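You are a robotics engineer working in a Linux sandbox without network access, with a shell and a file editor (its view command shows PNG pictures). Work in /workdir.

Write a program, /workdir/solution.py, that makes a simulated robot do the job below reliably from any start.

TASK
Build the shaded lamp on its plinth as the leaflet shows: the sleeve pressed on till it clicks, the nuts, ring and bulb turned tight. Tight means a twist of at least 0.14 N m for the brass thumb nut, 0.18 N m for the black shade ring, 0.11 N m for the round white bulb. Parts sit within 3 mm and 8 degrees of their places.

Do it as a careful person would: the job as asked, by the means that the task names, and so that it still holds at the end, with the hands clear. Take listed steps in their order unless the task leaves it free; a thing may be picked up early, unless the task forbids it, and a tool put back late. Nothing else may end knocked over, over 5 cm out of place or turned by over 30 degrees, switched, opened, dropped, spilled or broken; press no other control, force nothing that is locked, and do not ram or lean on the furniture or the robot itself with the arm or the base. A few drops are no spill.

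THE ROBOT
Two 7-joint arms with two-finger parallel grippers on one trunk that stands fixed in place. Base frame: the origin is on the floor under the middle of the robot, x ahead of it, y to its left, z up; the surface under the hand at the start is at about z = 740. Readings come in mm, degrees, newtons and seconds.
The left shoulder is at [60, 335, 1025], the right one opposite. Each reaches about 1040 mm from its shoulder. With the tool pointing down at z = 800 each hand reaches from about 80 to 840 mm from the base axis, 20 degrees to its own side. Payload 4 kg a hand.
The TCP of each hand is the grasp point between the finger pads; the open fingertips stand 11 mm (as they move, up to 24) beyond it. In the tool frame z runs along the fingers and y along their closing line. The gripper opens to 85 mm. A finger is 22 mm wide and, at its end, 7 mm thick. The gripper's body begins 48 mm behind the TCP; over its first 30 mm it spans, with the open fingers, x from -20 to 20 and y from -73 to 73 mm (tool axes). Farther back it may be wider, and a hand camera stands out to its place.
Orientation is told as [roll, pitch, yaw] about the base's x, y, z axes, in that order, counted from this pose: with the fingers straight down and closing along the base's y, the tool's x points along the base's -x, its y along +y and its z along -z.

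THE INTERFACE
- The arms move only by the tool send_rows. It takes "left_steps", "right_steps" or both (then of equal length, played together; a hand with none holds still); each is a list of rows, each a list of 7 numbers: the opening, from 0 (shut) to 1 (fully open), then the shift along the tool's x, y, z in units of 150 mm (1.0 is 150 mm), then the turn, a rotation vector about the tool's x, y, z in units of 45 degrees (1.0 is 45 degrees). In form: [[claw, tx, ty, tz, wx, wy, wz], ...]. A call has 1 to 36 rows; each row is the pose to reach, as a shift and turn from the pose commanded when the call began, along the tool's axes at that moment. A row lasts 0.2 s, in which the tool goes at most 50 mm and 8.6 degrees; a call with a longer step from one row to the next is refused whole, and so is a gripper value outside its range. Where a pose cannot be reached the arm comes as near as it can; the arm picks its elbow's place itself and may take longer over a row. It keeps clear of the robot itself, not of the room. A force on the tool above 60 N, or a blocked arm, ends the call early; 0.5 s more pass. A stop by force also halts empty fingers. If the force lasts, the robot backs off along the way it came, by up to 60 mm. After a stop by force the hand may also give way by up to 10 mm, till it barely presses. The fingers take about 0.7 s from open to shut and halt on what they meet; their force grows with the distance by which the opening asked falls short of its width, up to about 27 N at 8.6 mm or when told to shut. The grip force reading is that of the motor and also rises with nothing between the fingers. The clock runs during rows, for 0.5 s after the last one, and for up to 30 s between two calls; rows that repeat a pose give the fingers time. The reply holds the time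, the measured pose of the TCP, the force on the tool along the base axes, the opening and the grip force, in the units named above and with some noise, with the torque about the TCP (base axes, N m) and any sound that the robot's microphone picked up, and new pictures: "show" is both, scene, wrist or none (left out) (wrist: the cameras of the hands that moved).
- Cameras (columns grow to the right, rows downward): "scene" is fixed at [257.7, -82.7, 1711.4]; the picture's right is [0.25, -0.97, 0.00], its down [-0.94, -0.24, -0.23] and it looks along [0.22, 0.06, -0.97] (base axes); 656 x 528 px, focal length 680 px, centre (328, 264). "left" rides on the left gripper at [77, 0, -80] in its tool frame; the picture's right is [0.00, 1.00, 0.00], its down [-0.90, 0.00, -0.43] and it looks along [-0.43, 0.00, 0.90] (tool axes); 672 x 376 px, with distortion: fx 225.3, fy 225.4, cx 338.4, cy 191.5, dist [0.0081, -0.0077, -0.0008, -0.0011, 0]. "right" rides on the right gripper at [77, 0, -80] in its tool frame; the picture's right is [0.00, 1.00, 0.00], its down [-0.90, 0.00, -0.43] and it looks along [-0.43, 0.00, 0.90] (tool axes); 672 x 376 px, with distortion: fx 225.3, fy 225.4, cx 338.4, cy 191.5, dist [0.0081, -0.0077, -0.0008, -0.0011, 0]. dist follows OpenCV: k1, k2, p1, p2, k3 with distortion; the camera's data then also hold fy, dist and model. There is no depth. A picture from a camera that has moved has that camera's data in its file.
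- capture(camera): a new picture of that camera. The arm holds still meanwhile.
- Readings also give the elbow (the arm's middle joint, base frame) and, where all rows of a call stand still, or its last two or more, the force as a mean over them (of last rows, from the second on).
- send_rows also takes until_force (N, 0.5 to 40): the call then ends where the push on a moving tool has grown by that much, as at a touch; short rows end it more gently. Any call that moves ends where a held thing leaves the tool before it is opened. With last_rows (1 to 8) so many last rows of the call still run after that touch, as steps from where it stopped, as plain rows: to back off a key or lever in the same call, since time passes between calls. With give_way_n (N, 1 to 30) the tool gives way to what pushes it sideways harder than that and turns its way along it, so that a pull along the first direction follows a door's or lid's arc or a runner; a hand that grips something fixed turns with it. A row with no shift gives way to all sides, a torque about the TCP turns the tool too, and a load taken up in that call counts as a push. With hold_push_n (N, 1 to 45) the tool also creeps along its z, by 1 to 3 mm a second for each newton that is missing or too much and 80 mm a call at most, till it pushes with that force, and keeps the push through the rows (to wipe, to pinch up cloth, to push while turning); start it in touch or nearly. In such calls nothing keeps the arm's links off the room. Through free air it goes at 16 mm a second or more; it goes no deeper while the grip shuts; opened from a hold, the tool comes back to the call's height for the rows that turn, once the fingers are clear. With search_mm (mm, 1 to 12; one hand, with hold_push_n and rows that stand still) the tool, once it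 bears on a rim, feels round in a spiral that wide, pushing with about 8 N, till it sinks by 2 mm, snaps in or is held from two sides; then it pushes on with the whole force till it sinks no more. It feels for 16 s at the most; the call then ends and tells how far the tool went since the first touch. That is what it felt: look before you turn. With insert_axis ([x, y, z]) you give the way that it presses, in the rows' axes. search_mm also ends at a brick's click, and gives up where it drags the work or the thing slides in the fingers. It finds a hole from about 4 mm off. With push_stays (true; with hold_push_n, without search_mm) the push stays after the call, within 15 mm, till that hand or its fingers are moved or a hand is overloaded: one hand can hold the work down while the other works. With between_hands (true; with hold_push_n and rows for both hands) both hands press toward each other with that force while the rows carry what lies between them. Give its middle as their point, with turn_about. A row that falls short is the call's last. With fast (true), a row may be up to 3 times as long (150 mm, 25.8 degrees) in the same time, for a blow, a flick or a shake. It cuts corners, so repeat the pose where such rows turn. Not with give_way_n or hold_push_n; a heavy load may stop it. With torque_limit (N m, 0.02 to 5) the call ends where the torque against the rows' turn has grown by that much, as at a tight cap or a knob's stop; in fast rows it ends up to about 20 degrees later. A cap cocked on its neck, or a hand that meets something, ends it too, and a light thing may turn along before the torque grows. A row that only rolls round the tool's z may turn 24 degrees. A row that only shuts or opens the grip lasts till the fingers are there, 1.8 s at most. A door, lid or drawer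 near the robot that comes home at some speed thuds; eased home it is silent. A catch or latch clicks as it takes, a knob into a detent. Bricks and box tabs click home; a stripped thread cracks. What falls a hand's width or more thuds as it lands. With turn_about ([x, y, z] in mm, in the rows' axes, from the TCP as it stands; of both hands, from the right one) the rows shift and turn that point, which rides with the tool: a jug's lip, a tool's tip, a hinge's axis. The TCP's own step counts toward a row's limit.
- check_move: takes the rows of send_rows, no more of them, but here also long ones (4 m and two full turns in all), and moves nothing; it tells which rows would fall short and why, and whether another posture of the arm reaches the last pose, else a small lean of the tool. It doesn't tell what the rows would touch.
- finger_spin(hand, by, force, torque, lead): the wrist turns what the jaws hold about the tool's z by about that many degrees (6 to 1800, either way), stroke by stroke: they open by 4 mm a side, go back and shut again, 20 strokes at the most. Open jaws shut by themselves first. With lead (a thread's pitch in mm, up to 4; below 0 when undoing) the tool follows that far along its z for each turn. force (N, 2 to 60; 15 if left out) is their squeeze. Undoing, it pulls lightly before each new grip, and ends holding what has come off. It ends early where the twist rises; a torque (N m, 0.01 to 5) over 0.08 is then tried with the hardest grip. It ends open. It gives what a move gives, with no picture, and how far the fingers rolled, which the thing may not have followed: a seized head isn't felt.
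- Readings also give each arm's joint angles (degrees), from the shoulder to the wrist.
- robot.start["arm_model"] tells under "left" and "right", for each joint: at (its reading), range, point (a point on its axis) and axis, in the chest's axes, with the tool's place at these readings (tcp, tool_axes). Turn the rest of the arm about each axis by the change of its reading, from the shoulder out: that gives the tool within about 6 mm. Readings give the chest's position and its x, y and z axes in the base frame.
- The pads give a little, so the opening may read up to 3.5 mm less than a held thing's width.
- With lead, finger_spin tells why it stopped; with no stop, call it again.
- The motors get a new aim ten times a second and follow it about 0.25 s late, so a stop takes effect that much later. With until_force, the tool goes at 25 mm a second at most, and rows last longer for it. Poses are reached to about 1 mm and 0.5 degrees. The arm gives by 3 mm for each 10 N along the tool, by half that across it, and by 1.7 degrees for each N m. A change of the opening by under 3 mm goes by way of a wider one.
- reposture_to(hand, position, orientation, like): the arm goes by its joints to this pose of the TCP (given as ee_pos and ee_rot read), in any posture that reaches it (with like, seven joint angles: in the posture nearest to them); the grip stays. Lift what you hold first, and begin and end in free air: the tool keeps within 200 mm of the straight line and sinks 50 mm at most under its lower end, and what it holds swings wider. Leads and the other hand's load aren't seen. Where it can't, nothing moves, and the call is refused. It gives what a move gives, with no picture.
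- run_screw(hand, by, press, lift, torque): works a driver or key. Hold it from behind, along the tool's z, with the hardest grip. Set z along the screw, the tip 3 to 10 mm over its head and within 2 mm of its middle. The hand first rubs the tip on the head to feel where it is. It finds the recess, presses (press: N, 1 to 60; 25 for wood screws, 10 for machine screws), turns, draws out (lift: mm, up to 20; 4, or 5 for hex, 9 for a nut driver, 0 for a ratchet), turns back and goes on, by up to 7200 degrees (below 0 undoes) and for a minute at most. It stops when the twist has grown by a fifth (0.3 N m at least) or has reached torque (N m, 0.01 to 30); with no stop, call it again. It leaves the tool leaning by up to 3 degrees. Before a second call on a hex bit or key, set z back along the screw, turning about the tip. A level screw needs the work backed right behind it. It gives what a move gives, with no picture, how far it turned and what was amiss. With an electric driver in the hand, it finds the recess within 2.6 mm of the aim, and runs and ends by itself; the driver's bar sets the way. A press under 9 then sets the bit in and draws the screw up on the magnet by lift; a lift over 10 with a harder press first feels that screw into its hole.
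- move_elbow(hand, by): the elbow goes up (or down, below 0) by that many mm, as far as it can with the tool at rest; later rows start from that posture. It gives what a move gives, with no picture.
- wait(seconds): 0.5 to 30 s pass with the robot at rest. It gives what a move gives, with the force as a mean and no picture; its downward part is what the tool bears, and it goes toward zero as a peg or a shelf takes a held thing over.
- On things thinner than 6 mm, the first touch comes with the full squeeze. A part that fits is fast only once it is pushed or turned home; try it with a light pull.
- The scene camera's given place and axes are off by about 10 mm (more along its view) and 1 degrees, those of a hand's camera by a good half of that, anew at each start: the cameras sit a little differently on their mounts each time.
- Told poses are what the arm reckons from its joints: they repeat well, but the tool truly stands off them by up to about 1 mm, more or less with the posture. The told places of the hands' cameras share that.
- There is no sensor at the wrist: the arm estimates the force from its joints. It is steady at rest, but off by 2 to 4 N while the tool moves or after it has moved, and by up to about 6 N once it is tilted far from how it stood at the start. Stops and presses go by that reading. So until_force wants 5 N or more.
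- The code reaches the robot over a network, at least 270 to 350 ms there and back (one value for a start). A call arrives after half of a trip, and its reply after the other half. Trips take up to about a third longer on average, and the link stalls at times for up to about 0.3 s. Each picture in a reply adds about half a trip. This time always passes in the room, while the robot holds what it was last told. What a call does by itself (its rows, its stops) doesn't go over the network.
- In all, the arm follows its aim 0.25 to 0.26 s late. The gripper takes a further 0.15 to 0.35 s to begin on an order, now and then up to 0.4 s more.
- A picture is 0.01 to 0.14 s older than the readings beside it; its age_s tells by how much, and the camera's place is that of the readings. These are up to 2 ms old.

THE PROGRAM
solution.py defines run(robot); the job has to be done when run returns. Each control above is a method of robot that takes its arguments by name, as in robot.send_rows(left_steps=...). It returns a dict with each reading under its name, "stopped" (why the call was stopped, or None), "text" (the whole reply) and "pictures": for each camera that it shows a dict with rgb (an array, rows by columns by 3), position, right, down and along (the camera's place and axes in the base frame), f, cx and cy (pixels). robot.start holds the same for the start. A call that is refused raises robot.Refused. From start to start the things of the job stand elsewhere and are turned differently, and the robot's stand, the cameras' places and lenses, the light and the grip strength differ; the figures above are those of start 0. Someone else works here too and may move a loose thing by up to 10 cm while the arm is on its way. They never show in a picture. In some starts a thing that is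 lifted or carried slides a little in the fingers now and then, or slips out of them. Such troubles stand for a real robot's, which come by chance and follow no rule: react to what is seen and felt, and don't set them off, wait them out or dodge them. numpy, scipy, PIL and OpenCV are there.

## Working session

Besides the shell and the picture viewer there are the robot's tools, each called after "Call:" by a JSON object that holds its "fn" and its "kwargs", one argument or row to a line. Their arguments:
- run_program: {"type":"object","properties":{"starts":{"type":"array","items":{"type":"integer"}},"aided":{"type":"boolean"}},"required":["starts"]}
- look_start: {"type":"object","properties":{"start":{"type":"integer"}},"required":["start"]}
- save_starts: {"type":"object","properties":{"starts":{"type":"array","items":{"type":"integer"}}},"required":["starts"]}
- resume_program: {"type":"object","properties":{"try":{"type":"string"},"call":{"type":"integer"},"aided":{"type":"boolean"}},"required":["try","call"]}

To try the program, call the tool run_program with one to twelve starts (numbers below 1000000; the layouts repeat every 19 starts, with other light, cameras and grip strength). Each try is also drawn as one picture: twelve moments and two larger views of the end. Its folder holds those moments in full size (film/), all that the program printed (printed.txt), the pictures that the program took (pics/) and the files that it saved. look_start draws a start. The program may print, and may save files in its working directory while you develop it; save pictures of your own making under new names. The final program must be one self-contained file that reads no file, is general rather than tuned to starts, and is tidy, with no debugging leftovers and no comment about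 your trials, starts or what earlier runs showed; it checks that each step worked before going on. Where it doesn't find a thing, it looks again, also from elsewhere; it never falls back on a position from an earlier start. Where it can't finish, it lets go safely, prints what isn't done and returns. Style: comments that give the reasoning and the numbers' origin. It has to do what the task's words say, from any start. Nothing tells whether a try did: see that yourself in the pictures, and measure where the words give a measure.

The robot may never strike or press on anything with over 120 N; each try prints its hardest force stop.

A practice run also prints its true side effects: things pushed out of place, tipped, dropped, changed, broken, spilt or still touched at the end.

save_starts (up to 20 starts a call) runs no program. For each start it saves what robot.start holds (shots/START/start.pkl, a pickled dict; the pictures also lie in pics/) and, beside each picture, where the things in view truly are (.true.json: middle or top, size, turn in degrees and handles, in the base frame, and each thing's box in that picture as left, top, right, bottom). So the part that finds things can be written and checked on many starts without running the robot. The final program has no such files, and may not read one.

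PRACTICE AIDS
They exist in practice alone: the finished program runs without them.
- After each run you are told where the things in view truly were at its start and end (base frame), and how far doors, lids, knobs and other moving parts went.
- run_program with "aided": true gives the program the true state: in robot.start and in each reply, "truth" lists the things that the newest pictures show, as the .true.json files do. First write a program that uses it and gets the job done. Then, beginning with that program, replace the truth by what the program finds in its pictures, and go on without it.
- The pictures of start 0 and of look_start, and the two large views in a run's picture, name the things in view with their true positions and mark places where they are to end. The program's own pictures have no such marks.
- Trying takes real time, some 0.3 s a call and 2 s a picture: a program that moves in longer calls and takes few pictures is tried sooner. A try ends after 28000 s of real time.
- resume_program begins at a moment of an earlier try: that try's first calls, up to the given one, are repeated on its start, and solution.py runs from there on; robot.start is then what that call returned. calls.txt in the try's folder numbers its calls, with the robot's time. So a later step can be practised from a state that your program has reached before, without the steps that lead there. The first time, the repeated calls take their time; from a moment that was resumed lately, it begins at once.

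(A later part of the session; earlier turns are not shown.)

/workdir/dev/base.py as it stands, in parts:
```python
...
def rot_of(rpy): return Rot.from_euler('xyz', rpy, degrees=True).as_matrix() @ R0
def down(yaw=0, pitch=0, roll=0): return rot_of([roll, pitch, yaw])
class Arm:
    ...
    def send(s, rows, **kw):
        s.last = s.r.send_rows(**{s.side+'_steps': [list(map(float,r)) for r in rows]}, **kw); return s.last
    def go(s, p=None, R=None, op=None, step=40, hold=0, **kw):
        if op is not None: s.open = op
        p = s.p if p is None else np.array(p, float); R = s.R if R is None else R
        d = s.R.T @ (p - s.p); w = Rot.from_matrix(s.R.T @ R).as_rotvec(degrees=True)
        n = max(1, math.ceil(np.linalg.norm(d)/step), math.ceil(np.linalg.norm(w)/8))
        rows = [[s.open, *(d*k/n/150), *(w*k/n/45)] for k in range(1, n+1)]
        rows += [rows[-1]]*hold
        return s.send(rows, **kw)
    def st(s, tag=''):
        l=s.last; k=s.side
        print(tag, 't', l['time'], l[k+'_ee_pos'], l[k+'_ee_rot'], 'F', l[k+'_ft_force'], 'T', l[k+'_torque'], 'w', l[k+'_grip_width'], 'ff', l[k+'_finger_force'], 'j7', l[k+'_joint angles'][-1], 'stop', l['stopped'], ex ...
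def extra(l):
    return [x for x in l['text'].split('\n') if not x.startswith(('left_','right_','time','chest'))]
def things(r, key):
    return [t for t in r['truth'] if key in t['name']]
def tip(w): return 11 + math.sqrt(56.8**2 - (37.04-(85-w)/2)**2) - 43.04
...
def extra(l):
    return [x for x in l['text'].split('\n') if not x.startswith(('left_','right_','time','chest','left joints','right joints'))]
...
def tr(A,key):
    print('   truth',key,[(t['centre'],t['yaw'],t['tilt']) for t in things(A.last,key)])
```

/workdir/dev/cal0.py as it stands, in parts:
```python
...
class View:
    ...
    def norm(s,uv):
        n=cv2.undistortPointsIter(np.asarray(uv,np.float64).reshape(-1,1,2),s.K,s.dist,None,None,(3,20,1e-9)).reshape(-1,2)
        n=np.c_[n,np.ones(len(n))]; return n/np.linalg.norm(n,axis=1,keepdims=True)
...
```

Call:
{"fn": "run_program", "kwargs": {
  "starts": [14],
  "aided": true
}}

```text
start 14: the program ran to its end; ended at 342 s after 45 calls; force stops 0; side effects: none; picture: runs/004_start14/film.png
truly, at the start (base frame, mm): porcelain lamp holder middle [626.0, 161.0, 759.0], turned 97.0 degrees; contact insert middle [552.0, 89.0, 761.0], turned -116.0 degrees; enamel lamp shade middle [575.0, -235.0, 763.0], turned -90.0 degrees; brass thumb nut middle [420.0, 163.0, 758.0], turned 52.0 degrees; brass thumb nut middle [534.0, 167.0, 758.0], turned 167.0 degrees; black holder sleeve middle [468.0, 104.0, 772.0], turned 77.0 degrees; black shade ring middle [441.0, -40.0, 758.0], turned 75.0 degrees; round white bulb middle [459.0, -133.0, 791.0], turned -97.0 degrees; orange pin keeper middle [535.0, -363.0, 758.0], turned -90.0 degrees; flat mains blade middle [545.0, -421.0, 766.0], turned -90.0 degrees; green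 circuit board middle [465.0, -425.0, 766.0], turned -90.0 degrees; lamp plinth middle [575.0, -40.0, 769.0], turned -90.0 degrees; shaded lamp work board middle [525.0, -40.0, 757.0], turned -90.0 degrees; flat mains blade middle [545.0, -459.0, 766.0], turned -90.0 degrees; night light back shell middle [541.0, -555.0, 783.0], turned -90.0 degrees; shaded lamp leaflet middle [791.0, -38.0, 873.0], turned -86.0 degrees
truly, at the end (base frame, mm): porcelain lamp holder middle [575.0, -40.0, 781.0], turned 88.0 degrees; contact insert middle [552.0, 89.0, 761.0], turned -116.0 degrees; enamel lamp shade middle [575.0, -235.0, 763.0], turned -90.0 degrees; brass thumb nut middle [576.0, 6.0, 787.0], turned 30.0 degrees; brass thumb nut middle [574.0, -86.0, 787.0], turned 127.0 degrees; black holder sleeve middle [468.0, 104.0, 772.0], turned 77.0 degrees; black shade ring middle [441.0, -40.0, 758.0], turned 75.0 degrees; round white bulb middle [459.0, -133.0, 791.0], turned -97.0 degrees; lamp plinth middle [575.0, -40.0, 769.0], turned -91.0 degrees; shaded lamp work board middle [525.0, -40.0, 757.0], turned -90.0 degrees; shaded lamp leaflet middle [791.0, -38.0, 873.0], turned -86.0 degrees; green circuit board middle [465.0, -425.0, 766.0], turned -90.0 degrees; orange pin keeper middle [535.0, -363.0, 758.0], turned -90.0 degrees; flat mains blade middle [545.0, -459.0, 766.0], turned -90.0 degrees; flat mains blade middle [545.0, -421.0, 766.0], turned -90.0 degrees; night light back shell middle [541.0, -555.0, 783.0], turned -90.0 degrees
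s: 6']
   truth nut [([575.0, 7.0, 787.0], 32.0, 0), ([534.0, 167.0, 758.0], 167.0, 0)]
up t189 [575.7, 7.2, 855.9] [0.3, -0.8, -35.5] F [-0.2, -0.4, 0.2] Tz -0.2 w 31.7 ff 0.1 j7 160.2  
   truth nut [([575.0, 7.0, 787.0], 32.0, 0), ([534.0, 167.0, 758.0], 167.0, 0)]
at nut t195 [534.1, 166.8, 779.3] [-0.2, 0.2, -0.1] F [0.0, -1.2, 0.3] Tz -0.01 w 45.7 ff 0.1 j7 131.7  
shut t197 [534.1, 166.8, 779.2] [-0.2, 0.2, -0.1] F [0.3, -0.9, 0.5] Tz -0.02 w 21.2 ff 20.5 j7 131.7  
lift t200 [534.3, 166.6, 838.8] [-0.2, 0.2, -0.1] F [-0.3, -0.4, 0.4] Tz -0.04 w 21.2 ff 20.4 j7 134.6  
   truth nut [([575.0, 7.0, 787.0], 32.0, 0), ([534.0, 167.0, 817.0], 166.0, 1)]
over t208 [575.2, -85.4, 815.9] [-0.2, 0.3, 89.7] F [-0.4, -0.2, 0.2] Tz -0.01 w 21.2 ff 19.8 j7 44.9  
   truth nut [([575.0, 7.0, 787.0], 32.0, 0), ([575.0, -85.0, 795.0], -104.0, 1)]
down t210 [574.5, -85.8, 812.2] [-0.1, 0.3, 89.7] F [-0.5, 1.3, 1.1] Tz -0.05 w 20.5 ff 20.0 j7 44.8 stopped in row 6 (left hand): the force on the tool changed by as much as was asked; the commanded pose now lies on the row's line, as far along as the tool got ["stopped in row 6 (left hand): the force on the tool changed by as much as was asked; the commanded pose now lies on the row's line, as far along as the tool got"]
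   truth nut [([574.0, 7.0, 787.0], 31.0, 0), ([574.0, -85.0, 791.0], -112.0, 0)]
search t216 [575.6, -86.7, 811.7] [0.5, 0.0, 89.7] F [-1.5, 1.0, 1.3] Tz -0.04 w 20.5 ff 19.4 j7 45.2 stopped in row 4 (left hand): it sank and bears again, or is held from two sides; the commanded pose is now the measured one ['the left tool went since the first touch: [1.0, -1.0, -0.5]', 'stopped in row 4 (left hand): it sank and bears again, or is held from two sides; the commanded pose is now the measured one']
   truth nut [([575.0, 6.0, 787.0], 31.0, 0), ([575.0, -86.0, 791.0], -113.0, 0)]
finger_spin t276 [576.0, -84.9, 810.1] [0.8, 0.0, 88.6] F [-1.1, 0.5, 0.3] Tz -0.06 w 31.7 ff 0.1 j7 47.2  ['fingers rolled: 720.0', 'strokes: 6']
   truth nut [([576.0, 7.0, 787.0], 31.0, 0), ([575.0, -85.0, 789.0], -114.0, 0)]
finger_spin t338 [574.4, -85.7, 809.2] [0.4, 0.4, -31.2] F [0.5, -0.2, 0.1] Tz 0.06 w 31.7 ff 0.1 j7 157.3  ['fingers rolled: 840.0', 'strokes: 6']
   truth nut [([576.0, 6.0, 787.0], 30.0, 0), ([574.0, -86.0, 787.0], 127.0, 0)]
up t342 [573.4, -85.6, 859.4] [0.4, 0.3, -31.2] F [0.3, -0.2, -0.2] Tz -0.1 w 31.7 ff 0.0 j7 158.5  
   truth nut [([576.0, 6.0, 787.0], 30.0, 0), ([574.0, -86.0, 787.0], 127.0, 0)]
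```

```bash
cd /workdir; cat runs/004_start14/printed.txt
```

```text
above t9 [626.3, 160.4, 809.8] [0.0, 0.0, 96.8] F [-0.1, 1.3, 0.4] Tz 0.04 w 64.4 ff 0.1 j7 63.7  
at t11 [626.6, 161.2, 775.8] [0.0, 0.0, 97.3] F [-1.0, 0.8, 2.1] Tz 0.0 w 64.4 ff 0.1 j7 63.1  
shut t14 [626.5, 161.2, 776.0] [0.1, 0.0, 97.3] F [0.3, 0.0, 0.6] Tz -0.01 w 43.9 ff 18.8 j7 63.1  
shut t15 [626.5, 161.2, 776.0] [0.1, 0.0, 97.3] F [0.4, 0.9, 0.9] Tz -0.08 w 43.9 ff 19.0 j7 63.1  
lift t17 [626.9, 161.3, 826.1] [0.1, 0.0, 97.3] F [-1.2, 0.2, -0.9] Tz -0.03 w 43.9 ff 19.6 j7 64.2  
   truth holder [([627.0, 162.0, 809.0], 97.0, 0), ([468.0, 104.0, 772.0], 77.0, 0)]
over t20 [574.3, -39.8, 814.3] [0.0, 0.1, 90.0] F [-0.5, 1.1, 0.0] Tz -0.06 w 43.9 ff 19.4 j7 51.8  
   truth holder [([574.0, -40.0, 797.0], 90.0, 0), ([468.0, 104.0, 772.0], 77.0, 0)]
down t24 [574.5, -39.8, 797.9] [0.0, 0.1, 90.0] F [-0.6, 0.7, 1.1] Tz 0.1 w 43.9 ff 20.7 j7 51.7 stopped in row 10 (left hand): the force on the tool changed by as much as was asked; the commanded pose now lies on the row's line, as far along as the tool got ["stopped in row 10 (left hand): the force on the tool changed by as much as was asked; the commanded pose now lies on the row's line, as far along as the tool got"]
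   truth holder [([574.0, -40.0, 781.0], 90.0, 0), ([468.0, 104.0, 772.0], 77.0, 0)]
push t26 [574.6, -39.9, 797.9] [0.0, 0.1, 89.9] F [-3.2, 1.6, 10.5] Tz 0.09 w 43.9 ff 19.7 j7 51.7  
   truth holder [([575.0, -40.0, 781.0], 90.0, 0), ([468.0, 104.0, 772.0], 77.0, 0)]
up t30 [574.5, -39.5, 842.2] [0.0, 0.1, 89.9] F [-0.7, 0.6, 0.0] Tz -0.11 w 60.5 ff 0.2 j7 51.8  
   truth holder [([574.0, -40.0, 781.0], 90.0, 0), ([468.0, 104.0, 772.0], 77.0, 0)]
at nut t36 [420.5, 163.3, 778.7] [-0.2, 0.3, 0.1] F [-0.5, 0.5, 0.0] Tz -0.02 w 45.7 ff 0.0 j7 127.2  
shut t38 [420.4, 163.2, 778.7] [-0.2, 0.3, 0.1] F [-0.5, 0.8, 0.7] Tz -0.01 w 22.0 ff 19.9 j7 127.2  
lift t40 [420.4, 163.2, 839.3] [-0.2, 0.3, 0.0] F [-0.4, 0.3, -0.4] Tz -0.11 w 22.0 ff 19.1 j7 131.7  
   truth nut [([420.0, 163.0, 818.0], 52.0, 1), ([534.0, 167.0, 758.0], 167.0, 0)]
over t46 [575.0, 5.1, 816.8] [-0.2, 0.1, 89.7] F [-0.6, 0.4, 0.6] Tz -0.01 w 21.6 ff 19.5 j7 55.0  
   truth nut [([575.0, 5.0, 796.0], 141.0, 1), ([534.0, 167.0, 758.0], 167.0, 0)]
down t48 [574.7, 5.4, 811.4] [-0.1, 0.1, 89.7] F [0.1, 1.5, 1.5] Tz 0.12 w 21.6 ff 20.0 j7 54.9 stopped in row 5 (left hand): the force on the tool changed by as much as was asked; the commanded pose now lies on the row's line, as far along as the tool got ["stopped in row 5 (left hand): the force on the tool changed by as much as was asked; the commanded pose now lies on the row's line, as far along as the tool got"]
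   truth nut [([574.0, 6.0, 791.0], 144.0, 0), ([534.0, 167.0, 758.0], 167.0, 0)]
search t66 [573.4, 6.4, 805.3] [-0.4, 0.1, 85.1] F [-1.6, -0.7, 8.0] Tz -0.09 w 20.9 ff 19.4 j7 58.3  ['the left tool went since the first touch: [-1.3, 1.1, -6.2]']
   truth nut [([573.0, 7.0, 791.0], 148.0, 0), ([534.0, 167.0, 758.0], 167.0, 0)]
finger_spin t124 [574.7, 6.7, 805.6] [-0.5, -0.4, 85.3] F [0.2, 0.3, 0.6] Tz -0.04 w 31.7 ff 0.1 j7 53.3  ['fingers rolled: 720.0', 'strokes: 6']
   truth nut [([574.0, 7.0, 789.0], 152.0, 0), ([534.0, 167.0, 758.0], 167.0, 0)]
finger_spin t186 [575.4, 6.8, 805.4] [0.3, -0.8, -35.4] F [-1.2, -0.2, -0.1] Tz -0.01 w 31.7 ff 0.0 j7 158.4  ['fingers rolled: 840.0', 'strokes: 6']
   truth nut [([575.0, 7.0, 787.0], 32.0, 0), ([534.0, 167.0, 758.0], 167.0, 0)]
up t189 [575.7, 7.2, 855.9] [0.3, -0.8, -35.5] F [-0.2, -0.4, 0.2] Tz -0.2 w 31.7 ff 0.1 j7 160.2  
   truth nut [([575.0, 7.0, 787.0], 32.0, 0), ([534.0, 167.0, 758.0], 167.0, 0)]
at nut t195 [534.1, 166.8, 779.3] [-0.2, 0.2, -0.1] F [0.0, -1.2, 0.3] Tz -0.01 w 45.7 ff 0.1 j7 131.7  
shut t197 [534.1, 166.8, 779.2] [-0.2, 0.2, -0.1] F [0.3, -0.9, 0.5] Tz -0.02 w 21.2 ff 20.5 j7 131.7  
lift t200 [534.3, 166.6, 838.8] [-0.2, 0.2, -0.1] F [-0.3, -0.4, 0.4] Tz -0.04 w 21.2 ff 20.4 j7 134.6  
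   truth nut [([575.0, 7.0, 787.0], 32.0, 0), ([534.0, 167.0, 817.0], 166.0, 1)]
over t208 [575.2, -85.4, 815.9] [-0.2, 0.3, 89.7] F [-0.4, -0.2, 0.2] Tz -0.01 w 21.2 ff 19.8 j7 44.9  
   truth nut [([575.0, 7.0, 787.0], 32.0, 0), ([575.0, -85.0, 795.0], -104.0, 1)]
down t210 [574.5, -85.8, 812.2] [-0.1, 0.3, 89.7] F [-0.5, 1.3, 1.1] Tz -0.05 w 20.5 ff 20.0 j7 44.8 stopped in row 6 (left hand): the force on the tool changed by as much as was asked; the commanded pose now lies on the row's line, as far along as the tool got ["stopped in row 6 (left hand): the force on the tool changed by as much as was asked; the commanded pose now lies on the row's line, as far along as the tool got"]
   truth nut [([574.0, 7.0, 787.0], 31.0, 0), ([574.0, -85.0, 791.0], -112.0, 0)]
search t216 [575.6, -86.7, 811.7] [0.5, 0.0, 89.7] F [-1.5, 1.0, 1.3] Tz -0.04 w 20.5 ff 19.4 j7 45.2 stopped in row 4 (left hand): it sank and bears again, or is held from two sides; the commanded pose is now the measured one ['the left tool went since the first touch: [1.0, -1.0, -0.5]', 'stopped in row 4 (left hand): it sank and bears again, or is held from two sides; the commanded pose is now the measured one']
   truth nut [([575.0, 6.0, 787.0], 31.0, 0), ([575.0, -86.0, 791.0], -113.0, 0)]
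finger_spin t276 [576.0, -84.9, 810.1] [0.8, 0.0, 88.6] F [-1.1, 0.5, 0.3] Tz -0.06 w 31.7 ff 0.1 j7 47.2  ['fingers rolled: 720.0', 'strokes: 6']
   truth nut [([576.0, 7.0, 787.0], 31.0, 0), ([575.0, -85.0, 789.0], -114.0, 0)]
finger_spin t338 [574.4, -85.7, 809.2] [0.4, 0.4, -31.2] F [0.5, -0.2, 0.1] Tz 0.06 w 31.7 ff 0.1 j7 157.3  ['fingers rolled: 840.0', 'strokes: 6']
   truth nut [([576.0, 6.0, 787.0], 30.0, 0), ([574.0, -86.0, 787.0], 127.0, 0)]
up t342 [573.4, -85.6, 859.4] [0.4, 0.3, -31.2] F [0.3, -0.2, -0.2] Tz -0.1 w 31.7 ff 0.0 j7 158.5  
   truth nut [([576.0, 6.0, 787.0], 30.0, 0), ([574.0, -86.0, 787.0], 127.0, 0)]
```

```bash
cd /workdir; ls -l --time-style=full-iso runs/004_start14/pics/*.png | awk '{print $7,$9}' | cut -c1-8,41- | tr '\n' ' '; cat runs/004_start14/calls.txt | tr '\n' ';'; python3 -c "
import cv2,numpy as np,glob
fs=sorted(glob.glob('runs/004_start14/pics/*.png'))[3:]
ims=[cv2.rotate(cv2.imread(f),cv2.ROTATE_180) for f in fs]
b=[cv2.resize(i[30:270,213:453],None,fx=2,fy=2,interpolation=cv2.INTER_CUBIC) for i in [ims[k] for k in (1,2,3,5,6,7,8,11)]]
cv2.imwrite('w/parts.png',np.vstack([np.hstack(b[:4]),np.hstack(b[4:])]))
"
```

```text
00:00:00/000_left.png 00:00:00/000_right.png 00:00:00/000_scene.png 00:00:00/010_left.png 00:00:00/011_left.png 00:00:00/014_left.png 00:00:00/015_left.png 00:00:00/017_left.png 00:00:00/019_left.png 00:00:00/026_left.png 00:00:00/030_left.png 00:00:00/031_left.png 00:00:00/032_left.png 00:00:00/036_left.png 00:00:00/039_left.png 00:00:00/040_left.png 00:00:00/046_left.png 00:00:00/049_left.png 00:00:00/050_left.png 00:00:00/052_left.png 00:00:00/055_left.png 00:00:00/058_left.png 00:00:00/059_left.png 1 2.7 s send_rows;2 6.2 s send_rows;3 7.6 s send_rows;4 8.9 s send_rows;5 10.1 s send_rows;6 11.4 s send_rows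;7 13.6 s send_rows;8 14.9 s send_rows;9 16.9 s send_rows;10 19.1 s send_rows;11 20.4 s send_rows;12 23.8 s send_rows;13 25.6 s send_rows;14 27.6 s send_rows;15 29.5 s send_rows;16 33.0 s send_rows;17 34.4 s send_rows;18 35.7 s send_rows;19 37.9 s send_rows;20 40.0 s send_rows;21 43.5 s send_rows;22 44.7 s send_rows;23 46.0 s send_rows;24 48.1 s send_rows;25 65.7 s send_rows;26 124.2 s finger_spin;27 125.5 s send_rows;28 186.0 s finger_spin;29 187.2 s send_rows;30 189.3 s send_rows;31 192.0 s send_rows;32 194.0 s send_rows;33 195.3 s send_rows;34 197.4 s send_rows;35 200.2 s send_rows;36 204.4 s send_rows;37 205.7 s send_rows;38 207.7 s send_rows;39 209.9 s send_rows;40 216.3 s send_rows;41 275.6 s finger_spin;42 276.9 s send_rows;43 338.4 s finger_spin;44 339.7 s send_rows;45 341.7 s send_rows;
```

View /workdir/w/parts.png

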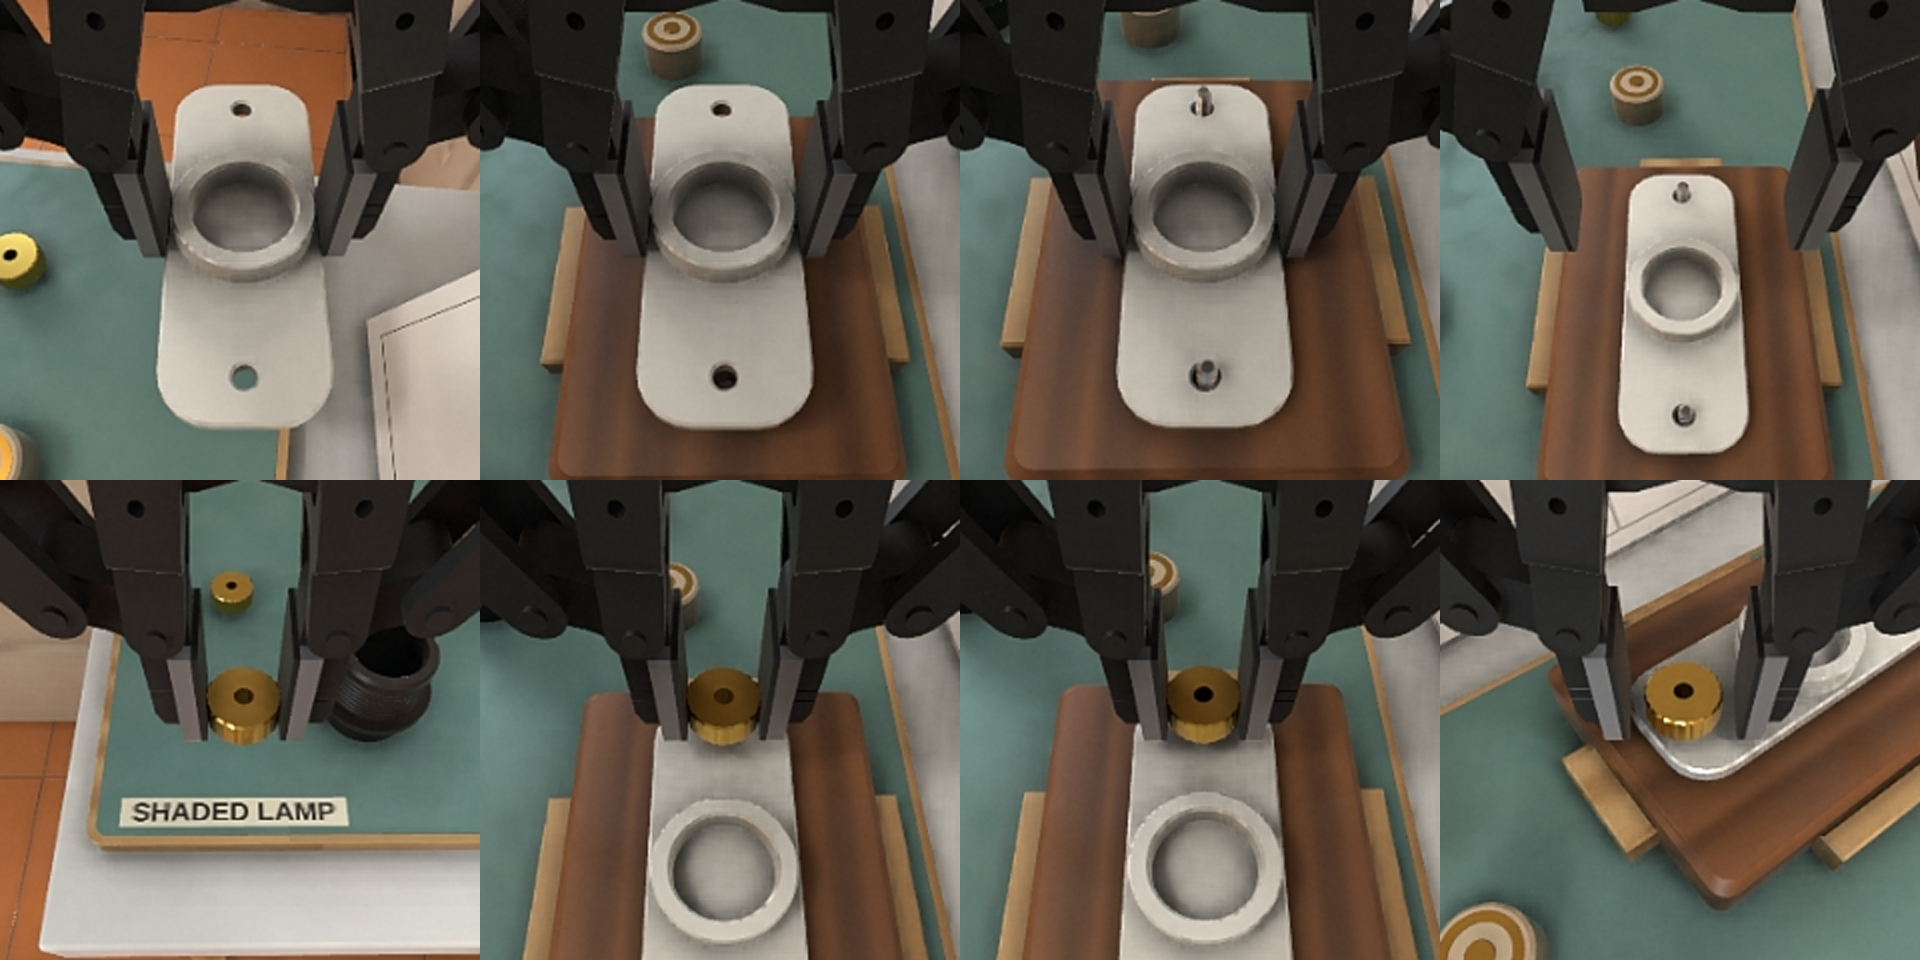

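```bash
cd /workdir; cat >> dev/base.py <<'EOF'
T0=time.time()
_st0=Arm.st
def _st2(s,tag=''):
    l=s.last; k=s.side
    ex=[x for x in extra(l) if not x.startswith('stopped')]
    print(tag, 't%.0f/%.0f'%(l['time'],time.time()-T0), l[k+'_ee_pos'], l[k+'_ee_rot'], 'F', l[k+'_ft_force'], 'Tz', l[k+'_torque'][2], 'w', l[k+'_grip_width'], 'ff', l[k+'_finger_force'], 'j7', l[k+'_joint angles'][-1], (l['stopped'] or '').split(';')[0], ex or '')
Arm.st=_st2
def _roll(s,deg,step=24,feed=0,**kw):
    n=max(1,math.ceil(abs(deg)/step))
    return s.send([[s.open,0,0,feed*k/n/150,0,0,deg*k/n/45] for k in range(1,n+1)],**kw)
Arm.roll=_roll
def j7(A): return A.last[A.side+'_joint angles'][-1]
EOF
cat dev/base.py > solution.py; cat >> solution.py <<'EOF'
def run(robot):
    L = Arm(robot, 'left'); Rr = Arm(robot, 'right')
    P=[575,-40]
    c=[534,167]; s=45
    L.go([c[0],c[1],850],down(0),op=45/85)
    L.to([c[0],c[1],754.5+tip(22)],down(0),step=15); L.st('at nut')
    L.grip(0); L.st('shut')
    L.dz(60,step=20); L.st('lift')
    L.go([P[0],P[1]+s,840],down(90))
    L.roll(-(j7(L)+160)); L.st('unwound')
    yaw=L.last['left_ee_rot'][2]
    L.to([P[0],P[1]+s,790+2.5+tip(22)],down(yaw),show='wrist'); L.st('over'); tr(L,'nut')
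    L.dz(-14,until_force=6); L.st('down')
    for k in range(7):
        L.roll(320,feed=0.9,torque_limit=0.2,show='wrist'); L.st('turn'); tr(L,'nut')
        if L.last['stopped']: 
            L.still(3); L.st('still')
            break
        L.grip(30); L.st('open')
        L.roll(-(j7(L)+160),step=25,fast=True); L.st('back')
        L.grip(0); L.st('shut')
    L.call('finger_spin',hand='left',by=200,force=15,torque=0.2,lead=1.0)
    L.dz(50,step=25,show='wrist'); L.st('up'); tr(L,'nut')
    L.roll(135-j7(L))
    c=[552,89]
    L.go([c[0],c[1],850],down(0),op=50/85)
    L.to([c[0],c[1],762+tip(28)],down(0),step=15); L.st('at insert')
    L.grip(0); L.st('shut')
    L.dz(60,step=20)
    L.go([P[0],P[1],840],down(90))
    L.to([P[0],P[1],790+10+tip(28)],down(90),show='wrist'); L.st('over'); tr(L,'insert')
    L.dz(-14,until_force=6,show='wrist'); L.st('down'); tr(L,'insert')
    L.grip(40); L.dz(60,step=20,show='wrist'); tr(L,'insert')
    c=[468,104]
    L.go([c[0],c[1],870],down(90),op=65/85)
    L.to([c[0],c[1],771+tip(40)],down(90),step=15); L.st('at sleeve')
    L.grip(0); L.st('shut')
    L.dz(70,step=20)
    L.go([P[0],P[1],860],down(90))
    L.to([P[0],P[1],801+19+tip(40)],down(90),show='wrist'); L.st('over'); tr(L,'sleeve')
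    L.dz(-20,until_force=6,show='wrist'); L.st('down'); tr(L,'sleeve')
    for f in (15,25,35):
        L.still(4,hold_push_n=f,show='wrist'); L.st('push%d'%f); tr(L,'sleeve')
        if 'click' in L.last['text']: break
    L.grip(60); L.dz(70,step=20,show='wrist'); tr(L,'sleeve')
    L.go([400,400,1000],down(0)); L.st('away')
EOF
```

```text
(no output)
```

Call:
{"fn": "resume_program", "kwargs": {
  "try": "004_start14",
  "call": 15,
  "aided": true
}}

```text
start 14: the program ran to its end; ended at 208 s after 65 calls; force stops 0; side effects: none; picture: runs/005_start14/film.png
truly, at the start (base frame, mm): porcelain lamp holder middle [626.0, 161.0, 759.0], turned 97.0 degrees; contact insert middle [552.0, 89.0, 761.0], turned -116.0 degrees; enamel lamp shade middle [575.0, -235.0, 763.0], turned -90.0 degrees; brass thumb nut middle [420.0, 163.0, 758.0], turned 52.0 degrees; brass thumb nut middle [534.0, 167.0, 758.0], turned 167.0 degrees; black holder sleeve middle [468.0, 104.0, 772.0], turned 77.0 degrees; black shade ring middle [441.0, -40.0, 758.0], turned 75.0 degrees; round white bulb middle [459.0, -133.0, 791.0], turned -97.0 degrees; orange pin keeper middle [535.0, -363.0, 758.0], turned -90.0 degrees; flat mains blade middle [545.0, -421.0, 766.0], turned -90.0 degrees; green circuit board middle [465.0, -425.0, 766.0], turned -90.0 degrees; lamp plinth middle [575.0, -40.0, 769.0], turned -90.0 degrees; shaded lamp work board middle [525.0, -40.0, 757.0], turned -90.0 degrees; flat mains blade middle [545.0, -459.0, 766.0], turned -90.0 degrees; night light back shell middle [541.0, -555.0, 783.0], turned -90.0 degrees; shaded lamp leaflet middle [791.0, -38.0, 873.0], turned -86.0 degrees
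truly, at the end (base frame, mm): porcelain lamp holder middle [576.0, -41.0, 781.0], turned 89.0 degrees; contact insert middle [575.0, -40.0, 789.0], turned -28.0 degrees; enamel lamp shade middle [575.0, -235.0, 763.0], turned -90.0 degrees; brass thumb nut middle [420.0, 163.0, 758.0], turned 52.0 degrees; brass thumb nut middle [576.0, 6.0, 786.0], turned 67.0 degrees; black holder sleeve middle [576.0, -41.0, 808.0], turned 77.0 degrees; black shade ring middle [441.0, -40.0, 758.0], turned 75.0 degrees; round white bulb middle [459.0, -133.0, 791.0], turned -97.0 degrees; green circuit board middle [465.0, -425.0, 766.0], turned -90.0 degrees; flat mains blade middle [545.0, -459.0, 766.0], turned -90.0 degrees; flat mains blade middle [545.0, -421.0, 766.0], turned -90.0 degrees; night light back shell middle [541.0, -555.0, 783.0], turned -90.0 degrees; black panda ear middle [424.0, -605.0, 763.0], turned -90.0 degrees; orange pin keeper middle [535.0, -363.0, 758.0], turned -90.0 degrees; night light work board middle [500.0, -555.0, 759.0], turned -90.0 degrees; panda eye middle [478.0, -635.0, 761.0], turned -90.0 degrees
ked 
   truth nut [([420.0, 163.0, 758.0], 52.0, 0), ([574.0, 6.0, 786.0], 71.0, 0)]
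still t144/323 [575.1, 5.7, 805.1] [0.1, -0.2, 5.3] F [-1.8, 1.4, 0.8] Tz -0.23 w 20.5 ff 19.5 j7 116.5  
finger_spin t155/362 [575.1, 6.2, 805.3] [0.2, -0.1, -1.1] F [0.4, 2.0, -0.1] Tz -0.06 w 31.3 ff 0.0 j7 122.5 the twist at the wrist rose to the torque asked for ['fingers rolled: 2.0', 'strokes: 2']
up t156/367 [575.0, 5.8, 855.2] [0.1, -0.2, -1.1] F [-0.3, 0.3, -0.5] Tz -0.02 w 31.7 ff 0.1 j7 124.4  
   truth nut [([420.0, 163.0, 758.0], 52.0, 0), ([576.0, 6.0, 786.0], 67.0, 0)]
at insert t163/374 [551.9, 89.9, 785.8] [0.1, 0.1, 0.1] F [-0.8, -0.4, 0.5] Tz 0.01 w 50.4 ff 0.1 j7 120.9  
shut t165/379 [551.9, 89.8, 786.2] [0.1, 0.1, 0.1] F [-0.2, 0.1, 1.2] Tz 0.0 w 28.1 ff 19.7 j7 120.9  
over t172/392 [574.7, -40.3, 824.3] [-0.1, 0.0, 89.7] F [-0.8, 0.6, 0.2] Tz 0.06 w 28.1 ff 19.7 j7 41.0  
   truth insert [([575.0, -40.0, 799.0], -27.0, 1)]
down t175/399 [575.2, -40.3, 814.3] [-0.1, 0.0, 89.7] F [0.9, 0.1, 2.4] Tz 0.01 w 28.1 ff 19.5 j7 40.2 stopped in row 7 (left hand): the force on the tool changed by as much as was asked 
   truth insert [([575.0, -40.0, 789.0], -27.0, 1)]
   truth insert [([575.0, -40.0, 789.0], -28.0, 0)]
at sleeve t183/411 [468.1, 103.9, 794.3] [0.0, 0.4, 90.1] F [0.5, 0.3, 0.6] Tz 0.0 w 65.5 ff 0.1 j7 37.3  
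shut t185/415 [468.1, 103.8, 794.3] [0.0, 0.4, 90.1] F [-0.3, 1.1, 1.3] Tz -0.01 w 38.9 ff 20.0 j7 37.3  
over t191/428 [574.6, -40.2, 842.0] [0.0, 0.1, 90.1] F [0.1, 0.3, -0.4] Tz -0.11 w 38.9 ff 19.6 j7 41.1  
   truth sleeve [([574.0, -40.0, 820.0], 77.0, 0)]
down t194/436 [575.4, -40.4, 830.4] [-0.1, 0.2, 90.2] F [2.3, 0.2, 0.5] Tz 0.05 w 38.9 ff 20.4 j7 40.2 stopped in row 9 (left hand): the force on the tool changed by as much as was asked ['heard: snap']
   truth sleeve [([575.0, -40.0, 808.0], 77.0, 0)]
push15 t196/443 [575.4, -40.4, 830.3] [-0.1, 0.2, 90.3] F [-1.1, 3.2, 14.6] Tz 0.09 w 38.9 ff 19.4 j7 40.2  
   truth sleeve [([575.0, -40.0, 808.0], 77.0, 0)]
push25 t198/450 [575.5, -41.0, 828.2] [-0.2, 0.3, 90.4] F [-4.4, 5.0, 23.7] Tz 0.19 w 38.9 ff 19.9 j7 40.1  
   truth sleeve [([575.0, -40.0, 808.0], 77.0, 0)]
push35 t199/456 [575.6, -41.1, 828.1] [-0.2, 0.4, 90.4] F [-7.6, 7.7, 34.4] Tz 0.15 w 38.9 ff 19.7 j7 40.1  
   truth sleeve [([576.0, -41.0, 808.0], 77.0, 0)]
   truth sleeve [([576.0, -41.0, 808.0], 77.0, 0)]
away t208/471 [402.9, 401.0, 999.8] [-0.3, 0.1, -0.3] F [-0.6, -0.5, 0.2] Tz -0.12 w 60.1 ff 0.0 j7 158.2
```

```bash
cd /workdir; cat $(ls -d runs/* | tail -1)/printed.txt | head -40
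```

```text
at nut t36/58 [533.5, 166.8, 778.6] [0.1, -0.1, 0.1] F [0.2, 0.6, 0.0] Tz -0.02 w 45.7 ff 0.0 j7 137.8  
shut t38/62 [533.3, 167.3, 778.4] [-0.2, -0.1, 0.1] F [-0.6, 0.9, 0.5] Tz -0.01 w 21.2 ff 19.6 j7 138.1  
lift t39/65 [532.8, 167.5, 838.7] [-0.2, 0.0, 0.1] F [-0.3, 0.3, -0.5] Tz -0.15 w 21.2 ff 20.1 j7 140.5  
unwound t47/78 [575.2, 3.6, 839.7] [0.0, 0.2, -55.5] F [-0.7, 0.4, 0.4] Tz 0.07 w 21.2 ff 19.5 j7 -125.8  
over t49/83 [574.8, 5.6, 817.4] [-0.2, -0.3, -55.5] F [0.2, 0.0, 0.8] Tz 0.0 w 21.2 ff 20.0 j7 -124.3  
   truth nut [([420.0, 163.0, 758.0], 52.0, 0), ([575.0, 5.0, 797.0], 111.0, 1)]
down t51/88 [574.8, 5.4, 811.0] [-0.2, -0.3, -55.5] F [0.2, 0.6, 2.5] Tz 0.08 w 20.5 ff 19.5 j7 -124.1 stopped in row 6 (left hand): the force on the tool changed by as much as was asked 
turn t57/108 [575.7, 5.8, 810.7] [-0.3, -0.2, -15.6] F [0.0, 3.3, 0.5] Tz 0.01 w 20.5 ff 20.0 j7 130.3  
   truth nut [([420.0, 163.0, 758.0], 52.0, 0), ([575.0, 6.0, 790.0], 142.0, 0)]
open t59/111 [575.3, 5.6, 810.2] [-0.3, -0.3, -15.5] F [0.0, 0.4, 1.2] Tz 0.05 w 29.5 ff 0.1 j7 130.1  
back t64/117 [575.8, 4.6, 810.3] [0.2, -0.5, -85.5] F [0.6, -0.2, 0.8] Tz -0.05 w 29.5 ff 0.1 j7 -93.9  
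shut t65/119 [575.1, 4.7, 810.5] [0.1, -0.4, -85.6] F [-1.0, 0.0, 0.8] Tz 0.05 w 22.0 ff 19.7 j7 -93.8  
turn t71/134 [575.5, 5.4, 809.7] [0.0, -0.3, -45.9] F [-0.9, 1.1, 2.3] Tz -0.03 w 22.0 ff 20.2 j7 157.5  
   truth nut [([420.0, 163.0, 758.0], 52.0, 0), ([575.0, 6.0, 789.0], -177.0, 0)]
open t72/137 [575.2, 5.3, 809.2] [0.0, -0.3, -45.8] F [-0.3, 0.1, 0.5] Tz 0.13 w 29.9 ff 0.1 j7 157.3  
back t78/143 [575.0, 5.3, 809.2] [0.2, -0.3, -88.2] F [0.2, 0.7, 0.8] Tz -0.01 w 29.9 ff 0.0 j7 -90.0  
shut t80/146 [574.6, 5.0, 809.5] [0.0, -0.4, -88.5] F [-1.5, 1.3, 0.2] Tz -0.07 w 22.0 ff 19.9 j7 -89.9  
turn t85/163 [575.2, 5.4, 808.8] [0.1, -0.3, -48.4] F [0.8, 1.5, 1.0] Tz -0.12 w 22.0 ff 19.5 j7 159.4  
   truth nut [([420.0, 163.0, 758.0], 52.0, 0), ([575.0, 6.0, 789.0], -136.0, 0)]
open t87/166 [575.1, 5.3, 808.9] [0.1, -0.3, -48.2] F [0.9, 0.4, 0.5] Tz -0.08 w 29.9 ff 0.1 j7 159.3  
back t92/171 [575.4, 4.5, 808.6] [0.0, -0.3, -88.7] F [-0.8, -0.3, 0.5] Tz -0.05 w 29.9 ff 0.0 j7 -91.9  
shut t94/174 [575.2, 5.0, 808.3] [-0.2, -0.3, -88.9] F [0.2, 0.6, -0.1] Tz -0.01 w 22.0 ff 19.5 j7 -91.7  
turn t99/192 [575.3, 5.2, 807.7] [-0.1, -0.4, -48.9] F [-0.2, 1.1, 1.3] Tz -0.03 w 22.0 ff 20.2 j7 158.2  
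   truth nut [([420.0, 163.0, 758.0], 52.0, 0), ([575.0, 6.0, 788.0], -96.0, 0)]
open t101/196 [575.3, 5.2, 807.7] [-0.1, -0.4, -48.9] F [0.2, 0.5, 0.7] Tz 0.07 w 29.9 ff 0.0 j7 158.2  
back t107/201 [575.1, 4.7, 807.3] [0.2, -0.3, -90.5] F [-1.2, 0.2, -0.3] Tz -0.01 w 29.9 ff 0.0 j7 -89.0  
shut t108/204 [575.1, 5.1, 807.2] [0.1, -0.4, -90.8] F [-0.7, 0.0, 1.9] Tz 0.03 w 22.0 ff 19.8 j7 -88.8  
turn t114/227 [575.7, 5.4, 806.7] [0.0, -0.2, -50.8] F [-0.5, 0.6, 0.9] Tz -0.03 w 21.6 ff 19.7 j7 161.5  
   truth nut [([420.0, 163.0, 758.0], 52.0, 0), ([575.0, 6.0, 788.0], -56.0, 0)]
open t116/233 [575.0, 5.3, 806.4] [-0.1, -0.3, -50.8] F [-1.6, -0.2, 1.4] Tz -0.02 w 29.9 ff 0.0 j7 161.3  
back t122/242 [575.4, 4.8, 806.9] [0.1, -0.4, -89.3] F [0.3, 1.2, 1.4] Tz -0.05 w 29.5 ff 0.0 j7 -96.1  
shut t123/246 [575.1, 4.9, 806.5] [-0.1, -0.3, -89.5] F [-0.2, 0.9, 1.0] Tz -0.01 w 21.6 ff 19.8 j7 -96.0  
turn t129/273 [576.0, 5.9, 805.7] [-0.1, -0.2, -49.8] F [-1.5, 3.2, 0.4] Tz -0.03 w 20.5 ff 19.8 j7 161.1  
   truth nut [([420.0, 163.0, 758.0], 52.0, 0), ([576.0, 6.0, 787.0], -26.0, 0)]
open t130/278 [575.1, 5.0, 805.7] [-0.1, -0.2, -49.3] F [-0.3, 0.7, -0.6] Tz -0.03 w 29.5 ff 0.0 j7 160.5  
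back t136/289 [575.5, 5.3, 806.0] [0.3, -0.3, -88.8] F [0.5, 0.3, 0.5] Tz -0.02 w 29.5 ff 0.0 j7 -90.6  
shut t137/293 [575.5, 5.3, 805.6] [0.3, -0.3, -89.0] F [0.5, -0.8, 0.2] Tz 0.03 w 20.5 ff 19.4 j7 -90.5  
turn t142/316 [574.6, 5.8, 805.1] [0.1, -0.2, 5.1] F [-2.6, 2.0, 0.4] Tz -0.18 w 20.5 ff 20.0 j7 116.6 stopped in row 13 (left hand): the torque grew by the amount asked 
   truth nut [([420.0, 163.0, 758.0], 52.0, 0), ([574.0, 6.0, 786.0], 71.0, 0)]
still t144/323 [575.1, 5.7, 805.1] [0.1, -0.2, 5.3] F [-1.8, 1.4, 0.8] Tz -0.23 w 20.5 ff 19.5 j7 116.5  
```

```bash
cd /workdir
cat dev/base.py > solution.py; cat >> solution.py <<'EOF'
def both(robot,L,Rr,goals,**kw):
    D=[]
    for A,(p,R) in zip((L,Rr),goals):
        D.append((A.R.T@(np.array(p,float)-A.p), Rot.from_matrix(A.R.T@R).as_rotvec(degrees=True)))
    n=max(1,*[max(math.ceil(np.linalg.norm(d)/45),math.ceil(np.linalg.norm(w)/8.4)) for d,w in D])
    rows=[[[1.0,*map(float,d*k/n/150),*map(float,w*k/n/45)] for k in list(range(1,n+1))+[n]] for d,w in D]
    r=robot.send_rows(left_steps=rows[0],right_steps=rows[1],**kw); L.last=Rr.last=r; L.st('L'); Rr.st('R'); return r
def run(robot):
    L = Arm(robot, 'left'); Rr = Arm(robot, 'right')
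    print('wall',time.time())
    r=both(robot,L,Rr,[([420,220,1060],down(0,8)),([420,-220,1060],down(0,8))],show='both')
    T=r
    b=things(T,'lamp work board')[0]; by=b['yaw']+90; B=Rot.from_euler('z',by,degrees=True).as_matrix(); bc=np.array([*b['centre'][:2],752])
    for u,v,z,yaw,pitch,roll in [(-60,200,230,0,15,0),(-20,260,170,60,5,0),(0,240,200,120,10,0),(20,220,130,0,0,-15),(-130,190,130,-15,-15,0),(-60,210,130,0,20,10)]:
        goals=[(bc+B@[u,s*v,z],B@rot_of([s*roll,pitch,s*yaw])) for s in (1,-1)]
        both(robot,L,Rr,goals,show='wrist')
    both(robot,L,Rr,[(bc+B@[-50,400,250],B@down()),(bc+B@[-50,-400,250],B@down())],show='scene')
    parts=[t for k in ['lamp holder','thumb nut','insert','sleeve','shade ring','bulb','enamel','plinth'] for t in things(L.last,k)]
    json.dump(L.last['truth'],open('truth.json','w'))
    bulb=things(L.last,'bulb')
    for A,s in ((L,1),(Rr,-1)):
        for t in parts:
            c=np.array(t['centre']); v=(B.T@(c-bc))[1]
            if (v>-30)!=(s>0): continue
            top=t['foot_top_z'][1]; z=top+55
            if bulb and np.linalg.norm(np.array(bulb[0]['centre'][:2])-c[:2])<100: z=max(z,860)
            if 'enamel' in t['name'] or 'lamp holder' in t['name']: z=max(z,850)
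            y0=A.last[A.side+'_ee_rot'][2]-by
            for yaw in ((-20,60) if abs(y0)<30 else (60,-20)):
                if np.linalg.norm(A.p[:2]-c[:2])>5:
                    A.go([A.p[0],A.p[1],max(865,A.p[2])]); A.go([c[0],c[1],max(865,z)],B@down(s*yaw),step=48)
                A.go([c[0],c[1],z],B@down(s*yaw),hold=1,show='wrist'); A.st(t['name'])
        A.go([A.p[0],A.p[1],900]); A.go(bc+B@[-50,s*400,250],B@down())
    print('wall',time.time())
import json
EOF
```

```text
(no output)
```

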